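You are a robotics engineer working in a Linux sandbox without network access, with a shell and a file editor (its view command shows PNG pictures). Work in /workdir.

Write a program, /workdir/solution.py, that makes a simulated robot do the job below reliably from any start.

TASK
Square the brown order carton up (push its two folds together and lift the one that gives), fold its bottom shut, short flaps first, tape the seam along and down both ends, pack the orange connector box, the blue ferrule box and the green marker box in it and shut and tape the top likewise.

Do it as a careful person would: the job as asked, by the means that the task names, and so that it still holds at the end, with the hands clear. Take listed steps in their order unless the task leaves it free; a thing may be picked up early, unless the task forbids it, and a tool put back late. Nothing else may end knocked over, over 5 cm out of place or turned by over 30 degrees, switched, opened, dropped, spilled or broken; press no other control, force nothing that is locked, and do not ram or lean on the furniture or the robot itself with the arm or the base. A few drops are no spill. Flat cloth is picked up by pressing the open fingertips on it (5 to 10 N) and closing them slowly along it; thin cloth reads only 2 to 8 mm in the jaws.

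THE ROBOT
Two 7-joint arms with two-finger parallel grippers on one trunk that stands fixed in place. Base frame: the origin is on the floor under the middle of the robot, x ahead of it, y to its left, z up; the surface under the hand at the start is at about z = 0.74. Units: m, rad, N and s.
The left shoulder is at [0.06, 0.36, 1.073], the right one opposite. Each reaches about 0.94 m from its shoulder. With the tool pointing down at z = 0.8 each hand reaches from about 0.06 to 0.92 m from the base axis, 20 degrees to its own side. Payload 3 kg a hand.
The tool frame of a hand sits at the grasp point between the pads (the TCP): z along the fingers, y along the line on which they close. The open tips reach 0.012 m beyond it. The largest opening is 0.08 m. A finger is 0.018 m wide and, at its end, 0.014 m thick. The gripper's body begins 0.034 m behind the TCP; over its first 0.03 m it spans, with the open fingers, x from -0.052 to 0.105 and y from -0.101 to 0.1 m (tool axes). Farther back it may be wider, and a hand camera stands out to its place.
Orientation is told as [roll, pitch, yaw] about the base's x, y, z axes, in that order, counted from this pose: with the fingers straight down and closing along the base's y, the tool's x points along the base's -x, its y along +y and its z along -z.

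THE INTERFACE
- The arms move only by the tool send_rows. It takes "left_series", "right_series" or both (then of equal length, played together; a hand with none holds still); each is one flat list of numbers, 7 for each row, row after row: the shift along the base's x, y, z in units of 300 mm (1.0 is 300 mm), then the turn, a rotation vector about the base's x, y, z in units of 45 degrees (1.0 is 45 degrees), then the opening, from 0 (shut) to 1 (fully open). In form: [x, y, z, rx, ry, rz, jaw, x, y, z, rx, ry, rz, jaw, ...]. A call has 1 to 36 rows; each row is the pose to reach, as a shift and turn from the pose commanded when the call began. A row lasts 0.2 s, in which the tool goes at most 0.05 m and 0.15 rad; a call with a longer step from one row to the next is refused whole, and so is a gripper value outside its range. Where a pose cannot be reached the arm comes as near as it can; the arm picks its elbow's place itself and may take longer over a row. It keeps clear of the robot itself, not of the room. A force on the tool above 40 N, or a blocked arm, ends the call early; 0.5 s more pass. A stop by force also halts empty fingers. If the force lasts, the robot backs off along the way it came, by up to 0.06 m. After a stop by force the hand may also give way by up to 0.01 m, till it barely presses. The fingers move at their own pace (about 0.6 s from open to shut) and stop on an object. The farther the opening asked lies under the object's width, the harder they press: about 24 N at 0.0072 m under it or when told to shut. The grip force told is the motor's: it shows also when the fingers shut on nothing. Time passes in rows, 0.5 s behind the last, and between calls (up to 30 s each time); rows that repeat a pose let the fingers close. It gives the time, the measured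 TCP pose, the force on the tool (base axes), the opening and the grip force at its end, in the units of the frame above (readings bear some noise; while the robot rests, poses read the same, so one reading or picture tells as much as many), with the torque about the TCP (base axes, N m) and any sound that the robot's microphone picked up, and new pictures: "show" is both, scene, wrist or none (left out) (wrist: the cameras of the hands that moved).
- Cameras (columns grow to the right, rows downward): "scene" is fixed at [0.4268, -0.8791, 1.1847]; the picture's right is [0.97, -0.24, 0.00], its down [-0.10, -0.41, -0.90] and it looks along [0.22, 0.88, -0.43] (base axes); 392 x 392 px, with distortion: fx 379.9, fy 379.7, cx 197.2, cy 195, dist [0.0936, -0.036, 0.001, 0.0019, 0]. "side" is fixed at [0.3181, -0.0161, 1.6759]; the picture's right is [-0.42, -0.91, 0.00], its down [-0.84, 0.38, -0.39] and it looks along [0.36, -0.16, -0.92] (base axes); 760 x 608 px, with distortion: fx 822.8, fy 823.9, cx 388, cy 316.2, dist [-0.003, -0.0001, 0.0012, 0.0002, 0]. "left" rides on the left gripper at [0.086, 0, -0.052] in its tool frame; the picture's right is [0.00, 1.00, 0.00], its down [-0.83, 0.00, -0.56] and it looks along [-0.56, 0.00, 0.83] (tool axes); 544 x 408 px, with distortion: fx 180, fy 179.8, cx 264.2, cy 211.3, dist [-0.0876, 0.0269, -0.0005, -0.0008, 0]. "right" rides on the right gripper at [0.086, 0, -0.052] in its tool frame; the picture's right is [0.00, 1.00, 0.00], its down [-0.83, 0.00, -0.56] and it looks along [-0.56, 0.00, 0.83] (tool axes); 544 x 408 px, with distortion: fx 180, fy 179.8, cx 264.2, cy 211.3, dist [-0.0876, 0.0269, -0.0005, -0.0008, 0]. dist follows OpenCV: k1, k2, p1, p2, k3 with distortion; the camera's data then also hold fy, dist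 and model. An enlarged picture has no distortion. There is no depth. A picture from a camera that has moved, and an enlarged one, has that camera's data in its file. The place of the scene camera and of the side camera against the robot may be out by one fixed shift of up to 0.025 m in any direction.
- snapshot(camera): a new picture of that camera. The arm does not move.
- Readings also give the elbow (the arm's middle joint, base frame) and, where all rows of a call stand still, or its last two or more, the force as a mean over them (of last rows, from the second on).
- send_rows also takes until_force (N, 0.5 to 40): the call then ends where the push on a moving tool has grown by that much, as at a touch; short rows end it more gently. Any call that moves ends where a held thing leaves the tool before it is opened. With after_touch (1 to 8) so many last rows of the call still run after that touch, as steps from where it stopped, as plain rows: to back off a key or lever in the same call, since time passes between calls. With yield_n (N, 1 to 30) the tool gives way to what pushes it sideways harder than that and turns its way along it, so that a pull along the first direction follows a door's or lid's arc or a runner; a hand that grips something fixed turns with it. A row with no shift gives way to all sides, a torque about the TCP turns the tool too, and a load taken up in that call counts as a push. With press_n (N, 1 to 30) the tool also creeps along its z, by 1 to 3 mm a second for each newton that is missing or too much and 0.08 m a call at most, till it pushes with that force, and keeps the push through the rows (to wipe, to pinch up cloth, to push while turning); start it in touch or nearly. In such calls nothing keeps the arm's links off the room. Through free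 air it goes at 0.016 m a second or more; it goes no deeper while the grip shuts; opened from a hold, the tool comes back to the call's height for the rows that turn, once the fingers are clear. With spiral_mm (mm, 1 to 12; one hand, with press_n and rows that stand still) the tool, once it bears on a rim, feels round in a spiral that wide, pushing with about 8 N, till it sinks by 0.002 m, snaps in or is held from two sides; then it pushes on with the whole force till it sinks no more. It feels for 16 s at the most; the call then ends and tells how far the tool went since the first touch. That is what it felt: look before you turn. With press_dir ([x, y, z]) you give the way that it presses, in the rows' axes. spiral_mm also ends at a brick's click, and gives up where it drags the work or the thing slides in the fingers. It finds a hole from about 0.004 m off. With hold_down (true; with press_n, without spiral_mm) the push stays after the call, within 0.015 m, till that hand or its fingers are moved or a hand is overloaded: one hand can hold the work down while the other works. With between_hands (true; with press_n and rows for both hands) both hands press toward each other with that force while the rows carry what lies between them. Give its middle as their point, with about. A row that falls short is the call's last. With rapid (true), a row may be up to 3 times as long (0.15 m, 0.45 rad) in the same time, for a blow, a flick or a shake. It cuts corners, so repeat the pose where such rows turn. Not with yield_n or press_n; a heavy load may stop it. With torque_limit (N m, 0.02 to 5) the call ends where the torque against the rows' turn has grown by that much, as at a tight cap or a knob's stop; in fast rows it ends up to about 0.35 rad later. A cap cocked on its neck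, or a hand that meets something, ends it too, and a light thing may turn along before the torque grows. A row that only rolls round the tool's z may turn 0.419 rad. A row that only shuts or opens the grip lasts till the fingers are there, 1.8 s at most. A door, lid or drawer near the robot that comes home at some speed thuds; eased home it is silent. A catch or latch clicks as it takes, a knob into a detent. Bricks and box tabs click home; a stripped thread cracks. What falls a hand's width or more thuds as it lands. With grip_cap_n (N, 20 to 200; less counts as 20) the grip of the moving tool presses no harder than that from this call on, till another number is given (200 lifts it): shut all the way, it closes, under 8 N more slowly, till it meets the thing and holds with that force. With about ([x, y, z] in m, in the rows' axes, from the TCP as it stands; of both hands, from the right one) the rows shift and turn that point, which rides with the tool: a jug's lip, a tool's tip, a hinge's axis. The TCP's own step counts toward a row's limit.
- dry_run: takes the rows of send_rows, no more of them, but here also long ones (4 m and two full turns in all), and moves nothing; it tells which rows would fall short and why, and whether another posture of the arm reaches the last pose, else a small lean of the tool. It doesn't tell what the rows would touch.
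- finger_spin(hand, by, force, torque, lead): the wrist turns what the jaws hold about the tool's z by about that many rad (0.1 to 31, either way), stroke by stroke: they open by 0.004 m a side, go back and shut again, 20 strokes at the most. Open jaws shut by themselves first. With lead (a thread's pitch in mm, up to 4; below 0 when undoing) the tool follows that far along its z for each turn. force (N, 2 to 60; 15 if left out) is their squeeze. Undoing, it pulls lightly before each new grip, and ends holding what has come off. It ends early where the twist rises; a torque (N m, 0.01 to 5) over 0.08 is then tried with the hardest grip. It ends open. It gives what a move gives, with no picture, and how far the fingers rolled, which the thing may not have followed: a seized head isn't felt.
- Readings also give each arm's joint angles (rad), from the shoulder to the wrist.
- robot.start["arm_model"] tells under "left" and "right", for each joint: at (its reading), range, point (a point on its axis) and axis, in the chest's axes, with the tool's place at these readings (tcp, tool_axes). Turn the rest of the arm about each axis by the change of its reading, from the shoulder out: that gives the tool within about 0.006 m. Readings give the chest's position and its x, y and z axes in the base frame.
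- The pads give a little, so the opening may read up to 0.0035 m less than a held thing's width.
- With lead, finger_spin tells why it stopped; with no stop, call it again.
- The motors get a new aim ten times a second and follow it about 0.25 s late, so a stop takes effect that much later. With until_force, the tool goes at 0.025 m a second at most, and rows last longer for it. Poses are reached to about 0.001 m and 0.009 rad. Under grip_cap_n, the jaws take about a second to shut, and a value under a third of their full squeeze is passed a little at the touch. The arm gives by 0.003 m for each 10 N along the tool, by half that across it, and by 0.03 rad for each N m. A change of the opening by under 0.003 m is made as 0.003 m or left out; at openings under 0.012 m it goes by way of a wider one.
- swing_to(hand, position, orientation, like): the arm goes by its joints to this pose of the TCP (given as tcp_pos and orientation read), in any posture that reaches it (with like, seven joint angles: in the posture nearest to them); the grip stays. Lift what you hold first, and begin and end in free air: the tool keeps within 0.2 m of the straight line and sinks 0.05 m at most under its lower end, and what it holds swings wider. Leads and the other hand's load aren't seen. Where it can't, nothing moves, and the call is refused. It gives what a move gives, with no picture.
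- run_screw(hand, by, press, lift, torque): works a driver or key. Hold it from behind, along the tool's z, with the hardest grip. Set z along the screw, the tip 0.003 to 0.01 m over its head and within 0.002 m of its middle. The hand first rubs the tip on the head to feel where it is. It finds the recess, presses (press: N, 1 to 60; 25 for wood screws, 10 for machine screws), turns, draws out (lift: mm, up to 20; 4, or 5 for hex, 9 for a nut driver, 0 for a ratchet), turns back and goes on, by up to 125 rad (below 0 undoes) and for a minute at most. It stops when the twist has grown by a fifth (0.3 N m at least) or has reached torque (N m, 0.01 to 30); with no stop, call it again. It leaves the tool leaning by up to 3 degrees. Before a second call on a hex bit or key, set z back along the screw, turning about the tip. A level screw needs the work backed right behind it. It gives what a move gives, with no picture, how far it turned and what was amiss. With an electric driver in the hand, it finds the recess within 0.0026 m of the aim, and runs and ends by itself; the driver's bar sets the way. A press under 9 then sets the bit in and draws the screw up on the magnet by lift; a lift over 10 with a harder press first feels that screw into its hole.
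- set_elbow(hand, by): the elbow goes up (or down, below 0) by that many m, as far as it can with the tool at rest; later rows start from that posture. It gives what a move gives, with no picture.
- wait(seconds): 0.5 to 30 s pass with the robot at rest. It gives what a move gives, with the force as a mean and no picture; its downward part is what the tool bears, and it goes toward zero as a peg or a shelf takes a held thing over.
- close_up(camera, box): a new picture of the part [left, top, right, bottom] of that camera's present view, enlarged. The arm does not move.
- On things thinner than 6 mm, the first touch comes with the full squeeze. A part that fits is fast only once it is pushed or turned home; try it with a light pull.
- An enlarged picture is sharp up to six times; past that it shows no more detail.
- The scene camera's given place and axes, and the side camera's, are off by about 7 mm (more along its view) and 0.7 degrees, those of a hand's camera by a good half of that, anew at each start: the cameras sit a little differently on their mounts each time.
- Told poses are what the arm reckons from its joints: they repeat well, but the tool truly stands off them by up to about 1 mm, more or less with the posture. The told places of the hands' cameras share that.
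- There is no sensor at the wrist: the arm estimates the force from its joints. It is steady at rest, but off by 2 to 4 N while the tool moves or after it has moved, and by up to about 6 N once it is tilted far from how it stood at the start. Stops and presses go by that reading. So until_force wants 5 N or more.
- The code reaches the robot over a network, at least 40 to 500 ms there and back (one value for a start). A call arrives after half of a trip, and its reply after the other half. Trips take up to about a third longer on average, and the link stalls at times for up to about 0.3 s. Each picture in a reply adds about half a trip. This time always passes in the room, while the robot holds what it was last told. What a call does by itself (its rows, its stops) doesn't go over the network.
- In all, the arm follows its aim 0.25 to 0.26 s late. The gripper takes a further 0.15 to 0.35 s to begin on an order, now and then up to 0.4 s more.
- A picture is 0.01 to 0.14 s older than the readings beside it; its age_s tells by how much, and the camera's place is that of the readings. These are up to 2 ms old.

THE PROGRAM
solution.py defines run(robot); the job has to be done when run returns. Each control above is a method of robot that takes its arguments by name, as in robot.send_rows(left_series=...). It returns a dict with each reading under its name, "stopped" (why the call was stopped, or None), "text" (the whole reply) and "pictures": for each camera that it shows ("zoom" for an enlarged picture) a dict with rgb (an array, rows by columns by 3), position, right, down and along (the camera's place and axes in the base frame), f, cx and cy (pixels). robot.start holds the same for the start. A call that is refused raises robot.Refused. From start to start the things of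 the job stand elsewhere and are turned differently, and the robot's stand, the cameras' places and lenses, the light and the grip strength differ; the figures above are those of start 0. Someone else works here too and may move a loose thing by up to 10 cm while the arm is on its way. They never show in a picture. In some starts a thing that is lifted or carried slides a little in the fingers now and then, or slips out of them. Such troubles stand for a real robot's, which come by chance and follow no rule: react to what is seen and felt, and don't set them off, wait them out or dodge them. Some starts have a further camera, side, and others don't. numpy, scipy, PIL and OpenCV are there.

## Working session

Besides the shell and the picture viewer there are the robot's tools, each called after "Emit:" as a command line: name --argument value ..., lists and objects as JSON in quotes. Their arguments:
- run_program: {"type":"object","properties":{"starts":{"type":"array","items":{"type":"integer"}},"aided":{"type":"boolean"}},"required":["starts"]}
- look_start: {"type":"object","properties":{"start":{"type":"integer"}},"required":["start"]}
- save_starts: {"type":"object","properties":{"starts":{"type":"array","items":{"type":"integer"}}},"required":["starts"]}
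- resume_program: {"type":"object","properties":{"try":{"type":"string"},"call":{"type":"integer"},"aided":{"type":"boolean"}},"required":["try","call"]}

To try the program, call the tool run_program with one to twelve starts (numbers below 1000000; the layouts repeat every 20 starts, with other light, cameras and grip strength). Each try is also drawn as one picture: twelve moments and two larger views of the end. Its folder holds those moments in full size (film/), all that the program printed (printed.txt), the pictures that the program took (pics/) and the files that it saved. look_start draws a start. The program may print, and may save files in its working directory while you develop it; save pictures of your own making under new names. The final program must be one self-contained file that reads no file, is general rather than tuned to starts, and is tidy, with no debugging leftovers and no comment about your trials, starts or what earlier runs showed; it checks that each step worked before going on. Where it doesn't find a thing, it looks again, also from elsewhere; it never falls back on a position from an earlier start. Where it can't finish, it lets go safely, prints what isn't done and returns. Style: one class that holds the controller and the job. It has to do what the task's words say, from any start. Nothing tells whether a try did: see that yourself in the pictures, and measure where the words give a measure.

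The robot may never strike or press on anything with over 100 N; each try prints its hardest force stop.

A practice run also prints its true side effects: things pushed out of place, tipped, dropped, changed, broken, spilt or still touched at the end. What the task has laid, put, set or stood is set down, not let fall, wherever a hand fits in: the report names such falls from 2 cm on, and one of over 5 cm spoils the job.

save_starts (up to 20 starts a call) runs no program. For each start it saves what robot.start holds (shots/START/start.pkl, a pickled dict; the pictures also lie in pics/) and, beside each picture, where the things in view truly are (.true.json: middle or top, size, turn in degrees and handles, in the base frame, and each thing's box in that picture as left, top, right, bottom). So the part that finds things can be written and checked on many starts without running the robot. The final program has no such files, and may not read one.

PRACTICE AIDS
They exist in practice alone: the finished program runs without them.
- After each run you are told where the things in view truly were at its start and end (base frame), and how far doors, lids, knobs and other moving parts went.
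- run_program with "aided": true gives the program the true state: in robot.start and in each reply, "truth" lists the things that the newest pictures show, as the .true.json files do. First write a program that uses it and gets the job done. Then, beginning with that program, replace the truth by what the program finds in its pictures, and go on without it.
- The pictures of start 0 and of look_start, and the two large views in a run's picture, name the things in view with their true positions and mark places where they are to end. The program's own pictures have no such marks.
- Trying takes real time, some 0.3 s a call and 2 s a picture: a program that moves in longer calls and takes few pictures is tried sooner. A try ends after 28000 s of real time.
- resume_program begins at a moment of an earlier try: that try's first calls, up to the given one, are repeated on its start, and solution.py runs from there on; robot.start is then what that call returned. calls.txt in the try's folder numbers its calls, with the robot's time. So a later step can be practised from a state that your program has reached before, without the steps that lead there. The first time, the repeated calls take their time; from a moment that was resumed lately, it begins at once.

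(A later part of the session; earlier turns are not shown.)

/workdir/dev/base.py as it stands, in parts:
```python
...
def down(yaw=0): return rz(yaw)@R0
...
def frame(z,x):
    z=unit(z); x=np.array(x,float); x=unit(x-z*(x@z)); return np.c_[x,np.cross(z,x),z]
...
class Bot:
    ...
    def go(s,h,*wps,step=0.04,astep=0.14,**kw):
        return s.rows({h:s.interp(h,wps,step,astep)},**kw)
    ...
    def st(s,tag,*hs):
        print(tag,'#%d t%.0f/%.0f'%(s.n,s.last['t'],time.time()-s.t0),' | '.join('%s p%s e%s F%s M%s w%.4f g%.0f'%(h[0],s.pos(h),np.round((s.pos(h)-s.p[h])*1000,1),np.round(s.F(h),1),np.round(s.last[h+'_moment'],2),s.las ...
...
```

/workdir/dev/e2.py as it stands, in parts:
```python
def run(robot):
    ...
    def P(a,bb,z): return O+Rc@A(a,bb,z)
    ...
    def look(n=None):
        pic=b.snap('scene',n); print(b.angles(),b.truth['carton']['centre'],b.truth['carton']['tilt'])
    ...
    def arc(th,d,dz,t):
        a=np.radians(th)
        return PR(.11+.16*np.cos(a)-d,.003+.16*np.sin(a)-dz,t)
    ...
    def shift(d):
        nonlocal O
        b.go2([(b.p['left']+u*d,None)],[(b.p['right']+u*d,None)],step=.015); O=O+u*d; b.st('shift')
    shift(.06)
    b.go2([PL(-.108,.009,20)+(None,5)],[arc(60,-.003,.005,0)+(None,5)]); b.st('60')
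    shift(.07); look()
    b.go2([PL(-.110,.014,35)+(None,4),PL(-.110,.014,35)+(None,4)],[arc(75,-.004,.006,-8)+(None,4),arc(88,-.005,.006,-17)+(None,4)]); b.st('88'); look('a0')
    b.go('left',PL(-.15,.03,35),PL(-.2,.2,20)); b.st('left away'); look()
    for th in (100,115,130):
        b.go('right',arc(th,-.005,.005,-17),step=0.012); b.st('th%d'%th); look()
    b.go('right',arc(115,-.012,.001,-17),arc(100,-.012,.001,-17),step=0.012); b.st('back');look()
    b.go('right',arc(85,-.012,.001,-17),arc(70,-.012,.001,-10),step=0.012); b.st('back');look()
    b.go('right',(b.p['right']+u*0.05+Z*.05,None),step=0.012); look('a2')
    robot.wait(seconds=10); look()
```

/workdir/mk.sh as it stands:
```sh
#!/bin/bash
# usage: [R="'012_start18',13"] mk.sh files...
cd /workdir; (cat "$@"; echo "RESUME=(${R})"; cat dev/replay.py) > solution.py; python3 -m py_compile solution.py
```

Emit:
resume_program --try "014_start18" --call 20 --aided true

```text
start 18: the program ran to its end; ended at 43 s after 8 calls; force stops 0; side effects: none; picture: runs/015_start18/film.png
truly, at the start (base frame, m): brown order carton middle [0.549, -0.192, 0.742], turned -91.0 degrees; orange connector box middle [0.489, 0.146, 0.76], turned 115.0 degrees; brown order carton inside top [0.504, -0.191, 0.823], turned -91.0 degrees; blue ferrule box middle [0.344, 0.098, 0.758], turned -116.0 degrees; green marker box middle [0.592, 0.098, 0.756], turned -107.0 degrees; brown order carton back bottom flap middle [0.454, -0.35, 0.751], turned to 0.0 degrees (shut 90.0, open 0.0); brown order carton right bottom flap middle [0.457, -0.38, 0.745], turned to -0.0 degrees (shut 90.0, open 0.0); brown order carton back wall middle [0.546, -0.352, 0.751], turned to 178.0 degrees (shut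 90.0, open 0.0); brown order carton right wall middle [0.545, -0.382, 0.745], turned to 2.0 degrees (shut 90.0, open 0.0); brown order carton front bottom flap middle [0.458, -0.19, 0.742], turned to 0.0 degrees (shut 90.0, open 0.0); brown order carton left bottom flap middle [0.462, -0.16, 0.748], turned to 0.0 degrees (shut 90.0, open 0.0); brown order carton back top flap middle [0.637, -0.354, 0.751], turned to 0.0 degrees (shut 90.0, open 0.0); brown order carton left wall middle [0.55, -0.162, 0.748], turned to 2.0 degrees (shut 90.0, open 0.0); brown order carton right top flap middle [0.632, -0.384, 0.745], turned to -0.0 degrees (shut 90.0, open 0.0); brown order carton front top flap middle [0.64, -0.194, 0.742], turned to 0.0 degrees (shut 90.0, open 0.0); brown order carton left top flap middle [0.637, -0.164, 0.748], turned to 0.0 degrees (shut 90.0, open 0.0)
truly, at the end (base frame, m): brown order carton middle [0.544, -0.338, 0.742], turned -91.0 degrees; orange connector box middle [0.489, 0.146, 0.76], turned 115.0 degrees; brown order carton inside top [0.499, -0.338, 0.823], turned -91.0 degrees; blue ferrule box middle [0.344, 0.098, 0.758], turned -116.0 degrees; green marker box middle [0.592, 0.098, 0.756], turned -107.0 degrees; brown order carton right wall middle [0.542, -0.476, 0.819], turned to 71.1 degrees (shut 90.0, open 0.0); brown order carton back wall middle [0.543, -0.39, 0.897], turned to 108.9 degrees (shut 90.0, open 0.0); brown order carton right top flap middle [0.63, -0.477, 0.819], turned to -0.0 degrees (shut 90.0, open 0.0); brown order carton right bottom flap middle [0.455, -0.475, 0.819], turned to -0.0 degrees (shut 90.0, open 0.0); brown order carton left wall middle [0.545, -0.252, 0.82], turned to 71.1 degrees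 (shut 90.0, open 0.0); blue tape gun middle [0.535, -0.606, 0.769], turned 18.0 degrees; brown order carton back top flap middle [0.634, -0.391, 0.897], turned to 0.0 degrees (shut 90.0, open 0.0); brown order carton back bottom flap middle [0.452, -0.389, 0.897], turned to 0.0 degrees (shut 90.0, open 0.0); brown order carton left top flap middle [0.632, -0.253, 0.82], turned to 0.0 degrees (shut 90.0, open 0.0); brown order carton left bottom flap middle [0.457, -0.251, 0.82], turned to 0.0 degrees (shut 90.0, open 0.0); brown order carton front top flap middle [0.635, -0.339, 0.742], turned to 0.1 degrees (shut 90.0, open 0.0)
truly, parts that move: brown order carton back bottom flap turns from 90 (shut) to 0 (open) degrees: 0 at the start, 0 to 0 on the way, 0 at the end; brown order carton right bottom flap turns from 90 (shut) to 0 (open) degrees: -0 at the start, -0 to -0 on the way, -0 at the end; brown order carton back wall turns from 90 (shut) to 0 (open) degrees: 178 at the start, 46 to 178 on the way, 108.9 at the end; brown order carton right wall turns from 90 (shut) to 0 (open) degrees: 2 at the start, 2 to 134 on the way, 71.1 at the end; brown order carton front bottom flap turns from 90 (shut) to 0 (open) degrees: 0 at the start, 0 to 0.1 on the way, 0.1 at the end; brown order carton left bottom flap turns from 90 (shut) to 0 (open) degrees: 0 at the start, 0 to 0 on the way, 0 at the end; brown order carton back top flap turns from 90 (shut) to 0 (open) degrees: 0 at the start, 0 to 0 on the way, 0 at the end; brown order carton left wall turns from 90 (shut) to 0 (open) degrees: 2 at the start, 2 to 134 on the way, 71.1 at the end
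```

```bash
cd /workdir; ./lg | sed 's/M\[[^]]*\]//g;s/w0[^ ]* g0//g;s/p\[[^]]*\]//g;s/[a-z]*f=-\?0 //g'; tail -1 $(ls -d runs/*|tail -1)/calls.txt
```

```text
/workdir/runs/015_start18
======== live from here 20
kw=46 lw=134 rw=134 [0.544, -0.335, 0.742] 0
back #21 t28/5 l  e[-0.4  0.5 -0.4] F[-0.8  1.7 -1.6]   | r  e[-0.1 -0.6  0.8] F[-1.2  0.7  2.2]   
kw=78 lw=102 rw=102 [0.544, -0.338, 0.742] 0
back #23 t30/10 l  e[-0.4  0.6 -0.4] F[-0.8  1.7 -1.5]   | r  e[ 0.5 -0.7  2.7] F[-0.1 -1.6  5.9]   
kw=108 lw=72 rw=72 [0.544, -0.338, 0.742] 0
kw=109 lw=71 rw=71 [0.544, -0.338, 0.742] 0
kw=109 lw=71 rw=71 [0.544, -0.338, 0.742] 0
28 43.2 s snapshot
```

```bash
cd /workdir; cp dev/e2.py dev/e2_keep.py; python3 - <<'E'
s=open('/workdir/dev/e2.py').read()
s=s.replace("    for th in (100,115,130):","    for th in ():")
a=s.index("    b.go('right',arc(115,-.012")
s=s[:a]+"""    b.go('right',arc(91,-.005,.005,-17),step=.005); look()
    def LF(phi,pitch,r=.055,off=.012):
        f=np.radians(phi); t=np.radians(pitch)
        R=frame(v*np.sin(t)-Z*np.cos(t),-v)
        tip=P(-.07,-.0505-r*np.cos(f)-off*np.sin(f),.162-r*np.sin(f)+off*np.cos(f))
        return (tip-R[:,2]*.008,R,0.3)
    b.go('left',(P(-.2,-.11,.25),down(0),.3),LF(-30,10)); b.st('above')
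    b.go('left',LF(0,10),LF(20,20),LF(45,35),step=.012); b.st('45'); look()
    b.go('left',LF(70,45),LF(90,55),step=.012); b.st('90'); look('a1')
    b.go('left',LF(70,45),LF(45,35),LF(20,20),LF(0,10),step=.015); b.st('rel'); look()
    b.go('left',LF(20,20),LF(45,35),LF(70,45),LF(90,55),LF(110,70,.04),step=.015); b.st('110'); look()
    b.go('left',LF(130,80,.035),step=.01); b.st('130'); look('a2')
    b.go('left',LF(145,85,.03),step=.01); b.st('145'); look()
    b.go('left',LF(110,70,.04),LF(90,55),LF(70,45),LF(45,35),step=.015); b.st('rel'); look('a3')
"""
open('/workdir/dev/e2.py','w').write(s)
E
R="'014_start18',14" ./mk.sh dev/base.py dev/e2.py
```

```text
(no output)
```

Emit:
resume_program --try "014_start18" --call 14 --aided true

```text
start 18: the program ran to its end; ended at 33 s after 17 calls; force stops 0; side effects: oc carton right is still touched; picture: runs/016_start18/film.png
truly, at the start (base frame, m): brown order carton middle [0.549, -0.192, 0.742], turned -91.0 degrees; orange connector box middle [0.489, 0.146, 0.76], turned 115.0 degrees; brown order carton inside top [0.504, -0.191, 0.823], turned -91.0 degrees; blue ferrule box middle [0.344, 0.098, 0.758], turned -116.0 degrees; green marker box middle [0.592, 0.098, 0.756], turned -107.0 degrees; brown order carton back bottom flap middle [0.454, -0.35, 0.751], turned to 0.0 degrees (shut 90.0, open 0.0); brown order carton right bottom flap middle [0.457, -0.38, 0.745], turned to -0.0 degrees (shut 90.0, open 0.0); brown order carton back wall middle [0.546, -0.352, 0.751], turned to 178.0 degrees (shut 90.0, open 0.0); brown order carton right wall middle [0.545, -0.382, 0.745], turned to 2.0 degrees (shut 90.0, open 0.0); brown order carton front bottom flap middle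 [0.458, -0.19, 0.742], turned to 0.0 degrees (shut 90.0, open 0.0); brown order carton left bottom flap middle [0.462, -0.16, 0.748], turned to 0.0 degrees (shut 90.0, open 0.0); brown order carton back top flap middle [0.637, -0.354, 0.751], turned to 0.0 degrees (shut 90.0, open 0.0); brown order carton left wall middle [0.55, -0.162, 0.748], turned to 2.0 degrees (shut 90.0, open 0.0); brown order carton right top flap middle [0.632, -0.384, 0.745], turned to -0.0 degrees (shut 90.0, open 0.0); brown order carton front top flap middle [0.64, -0.194, 0.742], turned to 0.0 degrees (shut 90.0, open 0.0); brown order carton left top flap middle [0.637, -0.164, 0.748], turned to 0.0 degrees (shut 90.0, open 0.0)
truly, at the end (base frame, m): brown order carton middle [0.546, -0.321, 0.742], turned -91.0 degrees; orange connector box middle [0.489, 0.146, 0.76], turned 115.0 degrees; brown order carton inside top [0.501, -0.32, 0.823], turned -91.0 degrees; blue ferrule box middle [0.344, 0.098, 0.758], turned -116.0 degrees; green marker box middle [0.592, 0.098, 0.756], turned -107.0 degrees; brown order carton right wall middle [0.543, -0.434, 0.824], turned to 89.4 degrees (shut 90.0, open 0.0); brown order carton back wall middle [0.546, -0.323, 0.905], turned to 90.6 degrees (shut 90.0, open 0.0); brown order carton right top flap middle [0.631, -0.435, 0.823], turned to -0.0 degrees (shut 90.0, open 0.0); brown order carton right bottom flap middle [0.456, -0.432, 0.823], turned to -0.0 degrees (shut 90.0, open 0.0); brown order carton back top flap middle [0.637, -0.324, 0.905], turned to 0.0 degrees (shut 90.0, open 0.0); brown order carton back bottom flap middle [0.454, -0.321, 0.905], turned to 0.0 degrees (shut 90.0, open 0.0); brown order carton left bottom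 flap middle [0.46, -0.208, 0.824], turned to 0.0 degrees (shut 90.0, open 0.0); brown order carton left wall middle [0.548, -0.21, 0.824], turned to 89.4 degrees (shut 90.0, open 0.0); blue tape gun middle [0.535, -0.606, 0.769], turned 18.0 degrees; brown order carton front top flap middle [0.637, -0.323, 0.742], turned to 0.1 degrees (shut 90.0, open 0.0); brown order carton front bottom flap middle [0.454, -0.319, 0.742], turned to 0.1 degrees (shut 90.0, open 0.0)
truly, parts that move: brown order carton back bottom flap turns from 90 (shut) to 0 (open) degrees: 0 at the start, 0 to 0 on the way, 0 at the end; brown order carton right bottom flap turns from 90 (shut) to 0 (open) degrees: -0 at the start, -0 to -0 on the way, -0 at the end; brown order carton back wall turns from 90 (shut) to 0 (open) degrees: 178 at the start, 90.6 to 178 on the way, 90.6 at the end; brown order carton right wall turns from 90 (shut) to 0 (open) degrees: 2 at the start, 2 to 89.4 on the way, 89.4 at the end; brown order carton front bottom flap turns from 90 (shut) to 0 (open) degrees: 0 at the start, 0 to 0.1 on the way, 0.1 at the end; brown order carton left bottom flap turns from 90 (shut) to 0 (open) degrees: 0 at the start, 0 to 0 on the way, 0 at the end; brown order carton back top flap turns from 90 (shut) to 0 (open) degrees: 0 at the start, 0 to 0 on the way, 0 at the end; brown order carton left wall turns from 90 (shut) to 0 (open) degrees: 2 at the start, 2 to 89.4 on the way, 89.4 at the end
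```

```bash
cd /workdir; ./lg 300| sed 's/M\[[^]]*\]//g;s/w0[^ ]* g0//g;s/p\[[^]]*\]//g;s/[a-z]*f=-\?0 //g'; ./vw 4 400 400 'a*.png'
```

```text
/workdir/runs/016_start18
======== live from here 14
kw=94 lw=86 rw=86 [0.546, -0.321, 0.742] 0
kw=91 lw=89 rw=89 [0.546, -0.321, 0.742] 0
  REACH ['left hand out of reach, approached as far as the arm can: row 14 (row 14: the arm would meet the other arm; short by 0.011 m and 0.017 rad)']
above #17 t25/11 l  e[0. 0. 0.] F[-1.   2.7 -1.4]   | r  e[0.9 0.2 5.2] F[ 0.5 -3.4 11. ]   ['left hand out of reach, approached as far as the arm can: row 14 (row 14: the arm would meet t
  REACH ['left hand out of reach, approached as far as the arm can: row 1 (row 1: the arm would meet the other arm; short by 0.011 m and 0.017 rad)']
45 #18 t26/14 l  e[0. 0. 0.] F[-1.1  3.3 -1.5]   | r  e[0.9 0.1 5.2] F[ 0.2 -3.6 10.8]   ['left hand out of reach, approached as far as the arm can: row 1 (row 1: the arm would meet the ot
kw=91 lw=89 rw=89 [0.546, -0.321, 0.742] 0
  REACH ['left hand out of reach, approached as far as the arm can: row 1 (row 1: the arm would meet the other arm; short by 0.009 m and 0.052 rad)']
90 #20 t27/17 l  e[0. 0. 0.] F[-0.4  2.5 -0.2]   | r  e[1.  0.4 5.2] F[-0.1 -3.3 10.9]   ['left hand out of reach, approached as far as the arm can: row 1 (row 1: the arm would meet the ot
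kw=91 lw=89 rw=89 [0.546, -0.321, 0.742] 0
  REACH ['left hand out of reach, approached as far as the arm can: row 1 (row 1: the arm would meet the other arm; short by 0.015 m and 0.07 rad)']
rel #22 t28/20 l  e[0. 0. 0.] F[-0.6  2.7 -0.3]   | r  e[1.  0.4 5.2] F[ 0.  -3.4 10.8]   ['left hand out of reach, approached as far as the arm can: row 1 (row 1: the arm would meet the o
kw=91 lw=89 rw=89 [0.546, -0.321, 0.742] 0
  REACH ['left hand out of reach, approached as far as the arm can: row 1 (row 1: the arm would meet the other arm; short by 0.014 m and 0.035 rad)']
110 #24 t29/24 l  e[0. 0. 0.] F[-0.5  2.7 -0.4]   | r  e[1.  0.4 5.2] F[-0.1 -3.5 10.8]   ['left hand out of reach, approached as far as the arm can: row 1 (row 1: the arm would meet the o
kw=91 lw=89 rw=89 [0.546, -0.321, 0.742] 0
  REACH ['left hand out of reach, approached as far as the arm can: row 1 (row 1: the arm would meet the other arm; short by 0.01 m and 0.087 rad)']
130 #26 t30/26 l  e[0. 0. 0.] F[-0.5  2.7 -0.3]   | r  e[1.  0.4 5.2] F[ 0.  -3.4 10.8]   ['left hand out of reach, approached as far as the arm can: row 1 (row 1: the arm would meet the o
kw=91 lw=89 rw=89 [0.546, -0.321, 0.742] 0
  REACH ['left hand out of reach, approached as far as the arm can: row 1 (row 1: the arm would meet the other arm; short by 0.01 m and 0.105 rad)']
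145 #28 t31/30 l  e[0. 0. 0.] F[-0.5  2.6 -0.4]   | r  e[1.  0.4 5.2] F[-0.1 -3.4 10.7]   ['left hand out of reach, approached as far as the arm can: row 1 (row 1: the arm would meet the o
kw=91 lw=89 rw=89 [0.546, -0.321, 0.742] 0
  REACH ['left hand out of reach, approached as far as the arm can: row 1 (row 1: the arm would meet the other arm; short by 0.014 m and 0.105 rad)']
rel #30 t32/33 l  e[0. 0. 0.] F[-0.5  2.6 -0.3]   | r  e[1.  0.5 5.2] F[ 0.  -3.4 10.7]   ['left hand out of reach, approached as far as the arm can: row 1 (row 1: the arm would meet the o
kw=91 lw=89 rw=89 [0.546, -0.321, 0.742] 0
```

View /workdir/v.png

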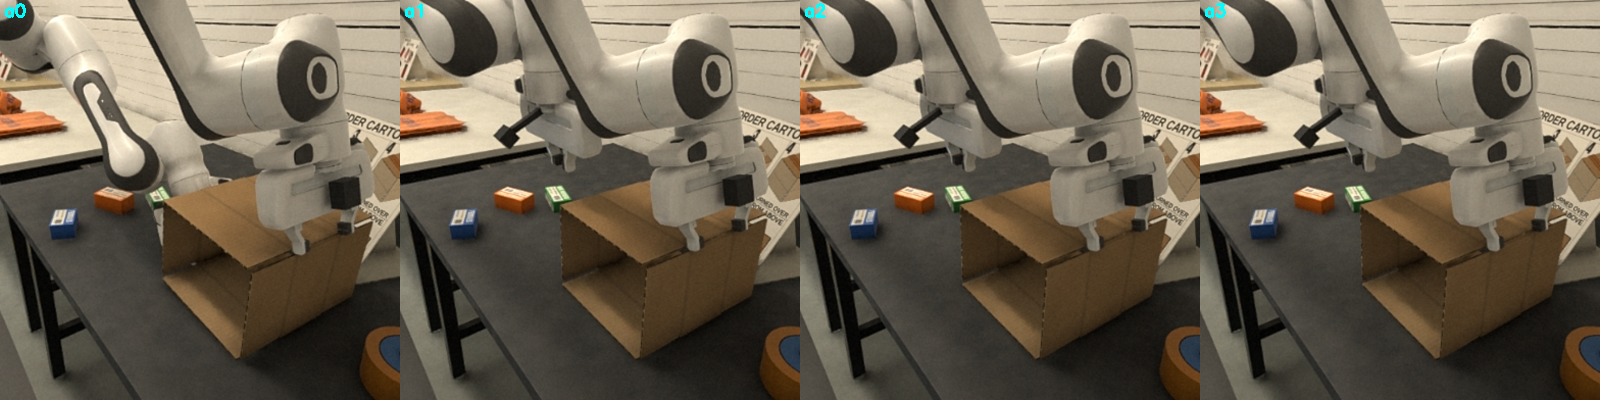

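```bash
cd /workdir; ls; cat mk.sh; cat dev/base.py; cat dev/replay.py
```

```text
__pycache__
dev
lg
m.py
m_scene.png
m_side.png
mk.sh
mont.py
pics
rect.py
runs
shots
solution.py
start0
summ.py
v.png
v2.png
vw
#!/bin/bash
# usage: [R="'012_start18',13"] mk.sh files...
cd /workdir; (cat "$@"; echo "RESUME=(${R})"; cat dev/replay.py) > solution.py; python3 -m py_compile solution.py
import numpy as np, cv2, json, pickle, os, time
from scipy.spatial.transform import Rotation as Rot, Slerp
R0=np.diag([-1.,1.,-1.])
Z=np.array([0,0,1.])
def A(*a): return np.array(a,float)
def rot(ax,deg): return Rot.from_rotvec(np.array(ax,float)/np.linalg.norm(ax)*np.radians(deg)).as_matrix()
def rz(d): return rot([0,0,1],d)
def ry(d): return rot([0,1,0],d)
def rx(d): return rot([1,0,0],d)
def down(yaw=0): return rz(yaw)@R0
def unit(v): v=np.array(v,float); return v/np.linalg.norm(v)
def frame(z,x):
    z=unit(z); x=np.array(x,float); x=unit(x-z*(x@z)); return np.c_[x,np.cross(z,x),z]
def rv(R): return Rot.from_matrix(R).as_rotvec()
np.set_printoptions(precision=4,suppress=True,linewidth=160)
_print=print
def print(*a):
    with open('log.txt','a') as f: _print(*a,file=f)
class Bot:
    def __init__(s,robot):
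        s.t0=time.time(); s.strict=True; s.r=robot; s.last=robot.start; s.n=0; s.truth={}
        s.p={};s.R={};s.j={}
        s.take(robot.start)
        for h in('left','right'):
            s.sync(h); s.j[h]=1.0 if s.last[h+'_grip_width']>0.079 and s.last[h+'_grasp_force']<2 else (0. if s.last[h+'_grasp_force']>2 else s.last[h+'_grip_width']/0.08)
    def take(s,r):
        if 'left_tcp_pos' in r: s.last=r
        for t in r.get('truth') or []: s.truth[t['name'].replace('brown order ','')]=t
        return r
    def pos(s,h): return np.array(s.last[h+'_tcp_pos'])
    def ori(s,h): return Rot.from_euler('xyz',s.last[h+'_orientation']).as_matrix()@R0
    def F(s,h): return np.array(s.last[h+'_contact_force'])
    def q(s,h): return np.array(s.last[h+'_joint angles'])
    def sync(s,h): s.p[h]=s.pos(h); s.R[h]=s.ori(h)
    def interp(s,h,wps,step,astep):
        out=[];p,R,j=s.p[h],s.R[h],s.j[h]
        for w in wps:
            p1=p if w[0] is None else np.array(w[0],float); R1=R if len(w)<2 or w[1] is None else w[1]; j1=j if len(w)<3 or w[2] is None else w[2]
            d=rv(R1@R.T); n=max(1,int(np.ceil(max(np.linalg.norm(p1-p)/step,np.linalg.norm(d)/astep)-1e-6)))
            if len(w)>3: n=max(n,w[3])
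            for i in range(1,n+1): out.append((p+(p1-p)*i/n,Rot.from_rotvec(d*i/n).as_matrix()@R,j1))
            p,R,j=p1,R1,j1
        return out
    def rows(s,rows,**kw):
        n=max(len(v) for v in rows.values())
        rows={h:v+[v[-1]]*(n-len(v)) for h,v in rows.items()}
        i=0
        while i<n:
            k=min(36,n-i)
            while True:
                big=max(np.linalg.norm(rv(v[m][1]@s.R[h].T)) for h,v in rows.items() for m in range(i,i+k))
                if big<2.9 or k==1: break
                k-=1
            a={}
            for h,v in rows.items():
                a[h+'_series']=[float(x) for (p,R,j) in v[i:i+k] for x in (*((p-s.p[h])/0.3),*(rv(R@s.R[h].T)/(np.pi/4)),j)]
            r=s.take(s.r.send_rows(**a,**kw)); s.n+=1
            for h,v in rows.items(): s.p[h],s.R[h],s.j[h]=v[i+k-1]
            for h in rows:
                if h+' hand out of reach' in r['text']: print('  REACH',[l for l in r['text'].split('\n') if 'out of reach' in l]); s.sync(h)
            if r['stopped']:
                print('  stop:',r['stopped'][:90])
                for h in rows: s.sync(h)
                if 'as was asked' not in r['stopped'] and s.strict: s.st('ABORT'); s.snap('scene','abort'); raise RuntimeError('stop')
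                return r
            i+=k
        return r
    def go(s,h,*wps,step=0.04,astep=0.14,**kw):
        return s.rows({h:s.interp(h,wps,step,astep)},**kw)
    def go2(s,L,Rr,step=0.04,astep=0.14,**kw):
        return s.rows({'left':s.interp('left',L,step,astep),'right':s.interp('right',Rr,step,astep)},**kw)
    def jaw(s,h,j,**kw): return s.rows({h:[(s.p[h],s.R[h],j)]},**kw)
    def swing(s,h,p,R,like=None):
        kw={} if like is None else {'like':[float(x) for x in like]}
        r=s.take(s.r.swing_to(hand=h,position=[float(x) for x in p],orientation=[float(x) for x in Rot.from_matrix(R@R0.T).as_euler('xyz')],**kw)); s.n+=1; s.sync(h); return r
    def snap(s,cam,name=None,box=None):
        r=s.take(s.r.snapshot(camera=cam) if box is None else s.r.close_up(camera=cam,box=[int(x) for x in box])); s.n+=1
        p=r['pictures'][cam if box is None else 'zoom']
        if name:
            cv2.imwrite(name+'.png',p['rgb'][:,:,::-1]); pickle.dump((p,dict(s.truth)),open(name+'.pkl','wb'))
        return p
    def st(s,tag,*hs):
        print(tag,'#%d t%.0f/%.0f'%(s.n,s.last['t'],time.time()-s.t0),' | '.join('%s p%s e%s F%s M%s w%.4f g%.0f'%(h[0],s.pos(h),np.round((s.pos(h)-s.p[h])*1000,1),np.round(s.F(h),1),np.round(s.last[h+'_moment'],2),s.last[h+'_grip_width'],s.last[h+'_grasp_force']) for h in hs or('left','right')), [l for l in s.last['text'].split('\n') if not l.startswith(('left_','right_','t:','chest')) and 'joints allow' not in l and 'stop' not in l] or '')
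    def angles(s):
        return ' '.join('%s=%.0f'%(''.join(w[0] if w!='back' else 'k' for w in n.split()[1:]),t['now']) for n,t in sorted(s.truth.items()) if 'now' in t)
def proj(p,X):
    X=np.atleast_2d(X)-p['position']; c=np.c_[X@p['right'],X@p['down'],X@p['along']]
    x,y=c[:,0]/c[:,2],c[:,1]/c[:,2]
    if 'dist' in p:
        k1,k2,p1,p2,k3=p['dist']; r2=x*x+y*y; k=1+k1*r2+k2*r2*r2+k3*r2**3
        x,y=x*k+2*p1*x*y+p2*(r2+2*x*x),y*k+p1*(r2+2*y*y)+2*p2*x*y
    return np.c_[p['f']*x+p['cx'],p.get('fy',p['f'])*y+p['cy']]
def boxfor(p,X,m=5):
    u=proj(p,X); h,w=p['rgb'].shape[:2]
    return [max(0,u[:,0].min()-m),max(0,u[:,1].min()-m),min(w,u[:,0].max()+m),min(h,u[:,1].max()+m)]
def cube(c,r): return np.array(c)+np.array([[a,b,d] for a in(-1,1) for b in(-1,1) for d in(-1,1)])*r
CAM=A(0.086,0,-0.052); CAMDIR=A(-0.56,0,0.83)
def lookpose(target,dirn,dist,up):
    "tool pose such that camera looks along dirn at target; up = rough direction of tool x"
    Rc=frame(dirn,up); T=frame(CAMDIR,[1,0,0]); R=Rc@T.T
    return np.array(target)-unit(dirn)*dist-R@CAM,R

import os as _os, pickle as _pk, time as _tm
class _Rec:
    """Development only: records every reply; with RESUME it feeds the recorded ones back first."""
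    def __init__(s,robot):
        s.rb=robot; s.Refused=robot.Refused; s.i=0; s.upto=0
        _os.makedirs('rep',exist_ok=True)
        if RESUME:
            s.src='/workdir/runs/'+RESUME[0]+'/rep/'; s.upto=RESUME[1]
            s.start=s.old(0)
        else:
            s.start=robot.start; s.put(0,('start',robot.start))
    def old(s,i):
        f=_os.path.realpath(s.src+'%d.pkl'%i); _os.symlink(f,'rep/%d.pkl'%i)
        s.name,r=_pk.load(open(f,'rb')); return r
    def put(s,i,r): _pk.dump(r,open('rep/%d.pkl'%i,'wb'))
    def __getattr__(s,name):
        def call(**kw):
            s.i+=1
            if s.i<=s.upto:
                r=s.old(s.i)
                if s.name!=name: raise RuntimeError('replay out of step at %d: %s vs %s'%(s.i,s.name,name))
                if s.i==s.upto: print('======== live from here',s.i)
            else:
                try: r=getattr(s.rb,name)(**kw)
                except s.Refused as e: r=('refused',str(e))
                s.put(s.i,(name,r))
            if isinstance(r,tuple): raise s.Refused(r[1])
            return r
        return call
_run=run
def run(robot):
    _run(_Rec(robot))
```

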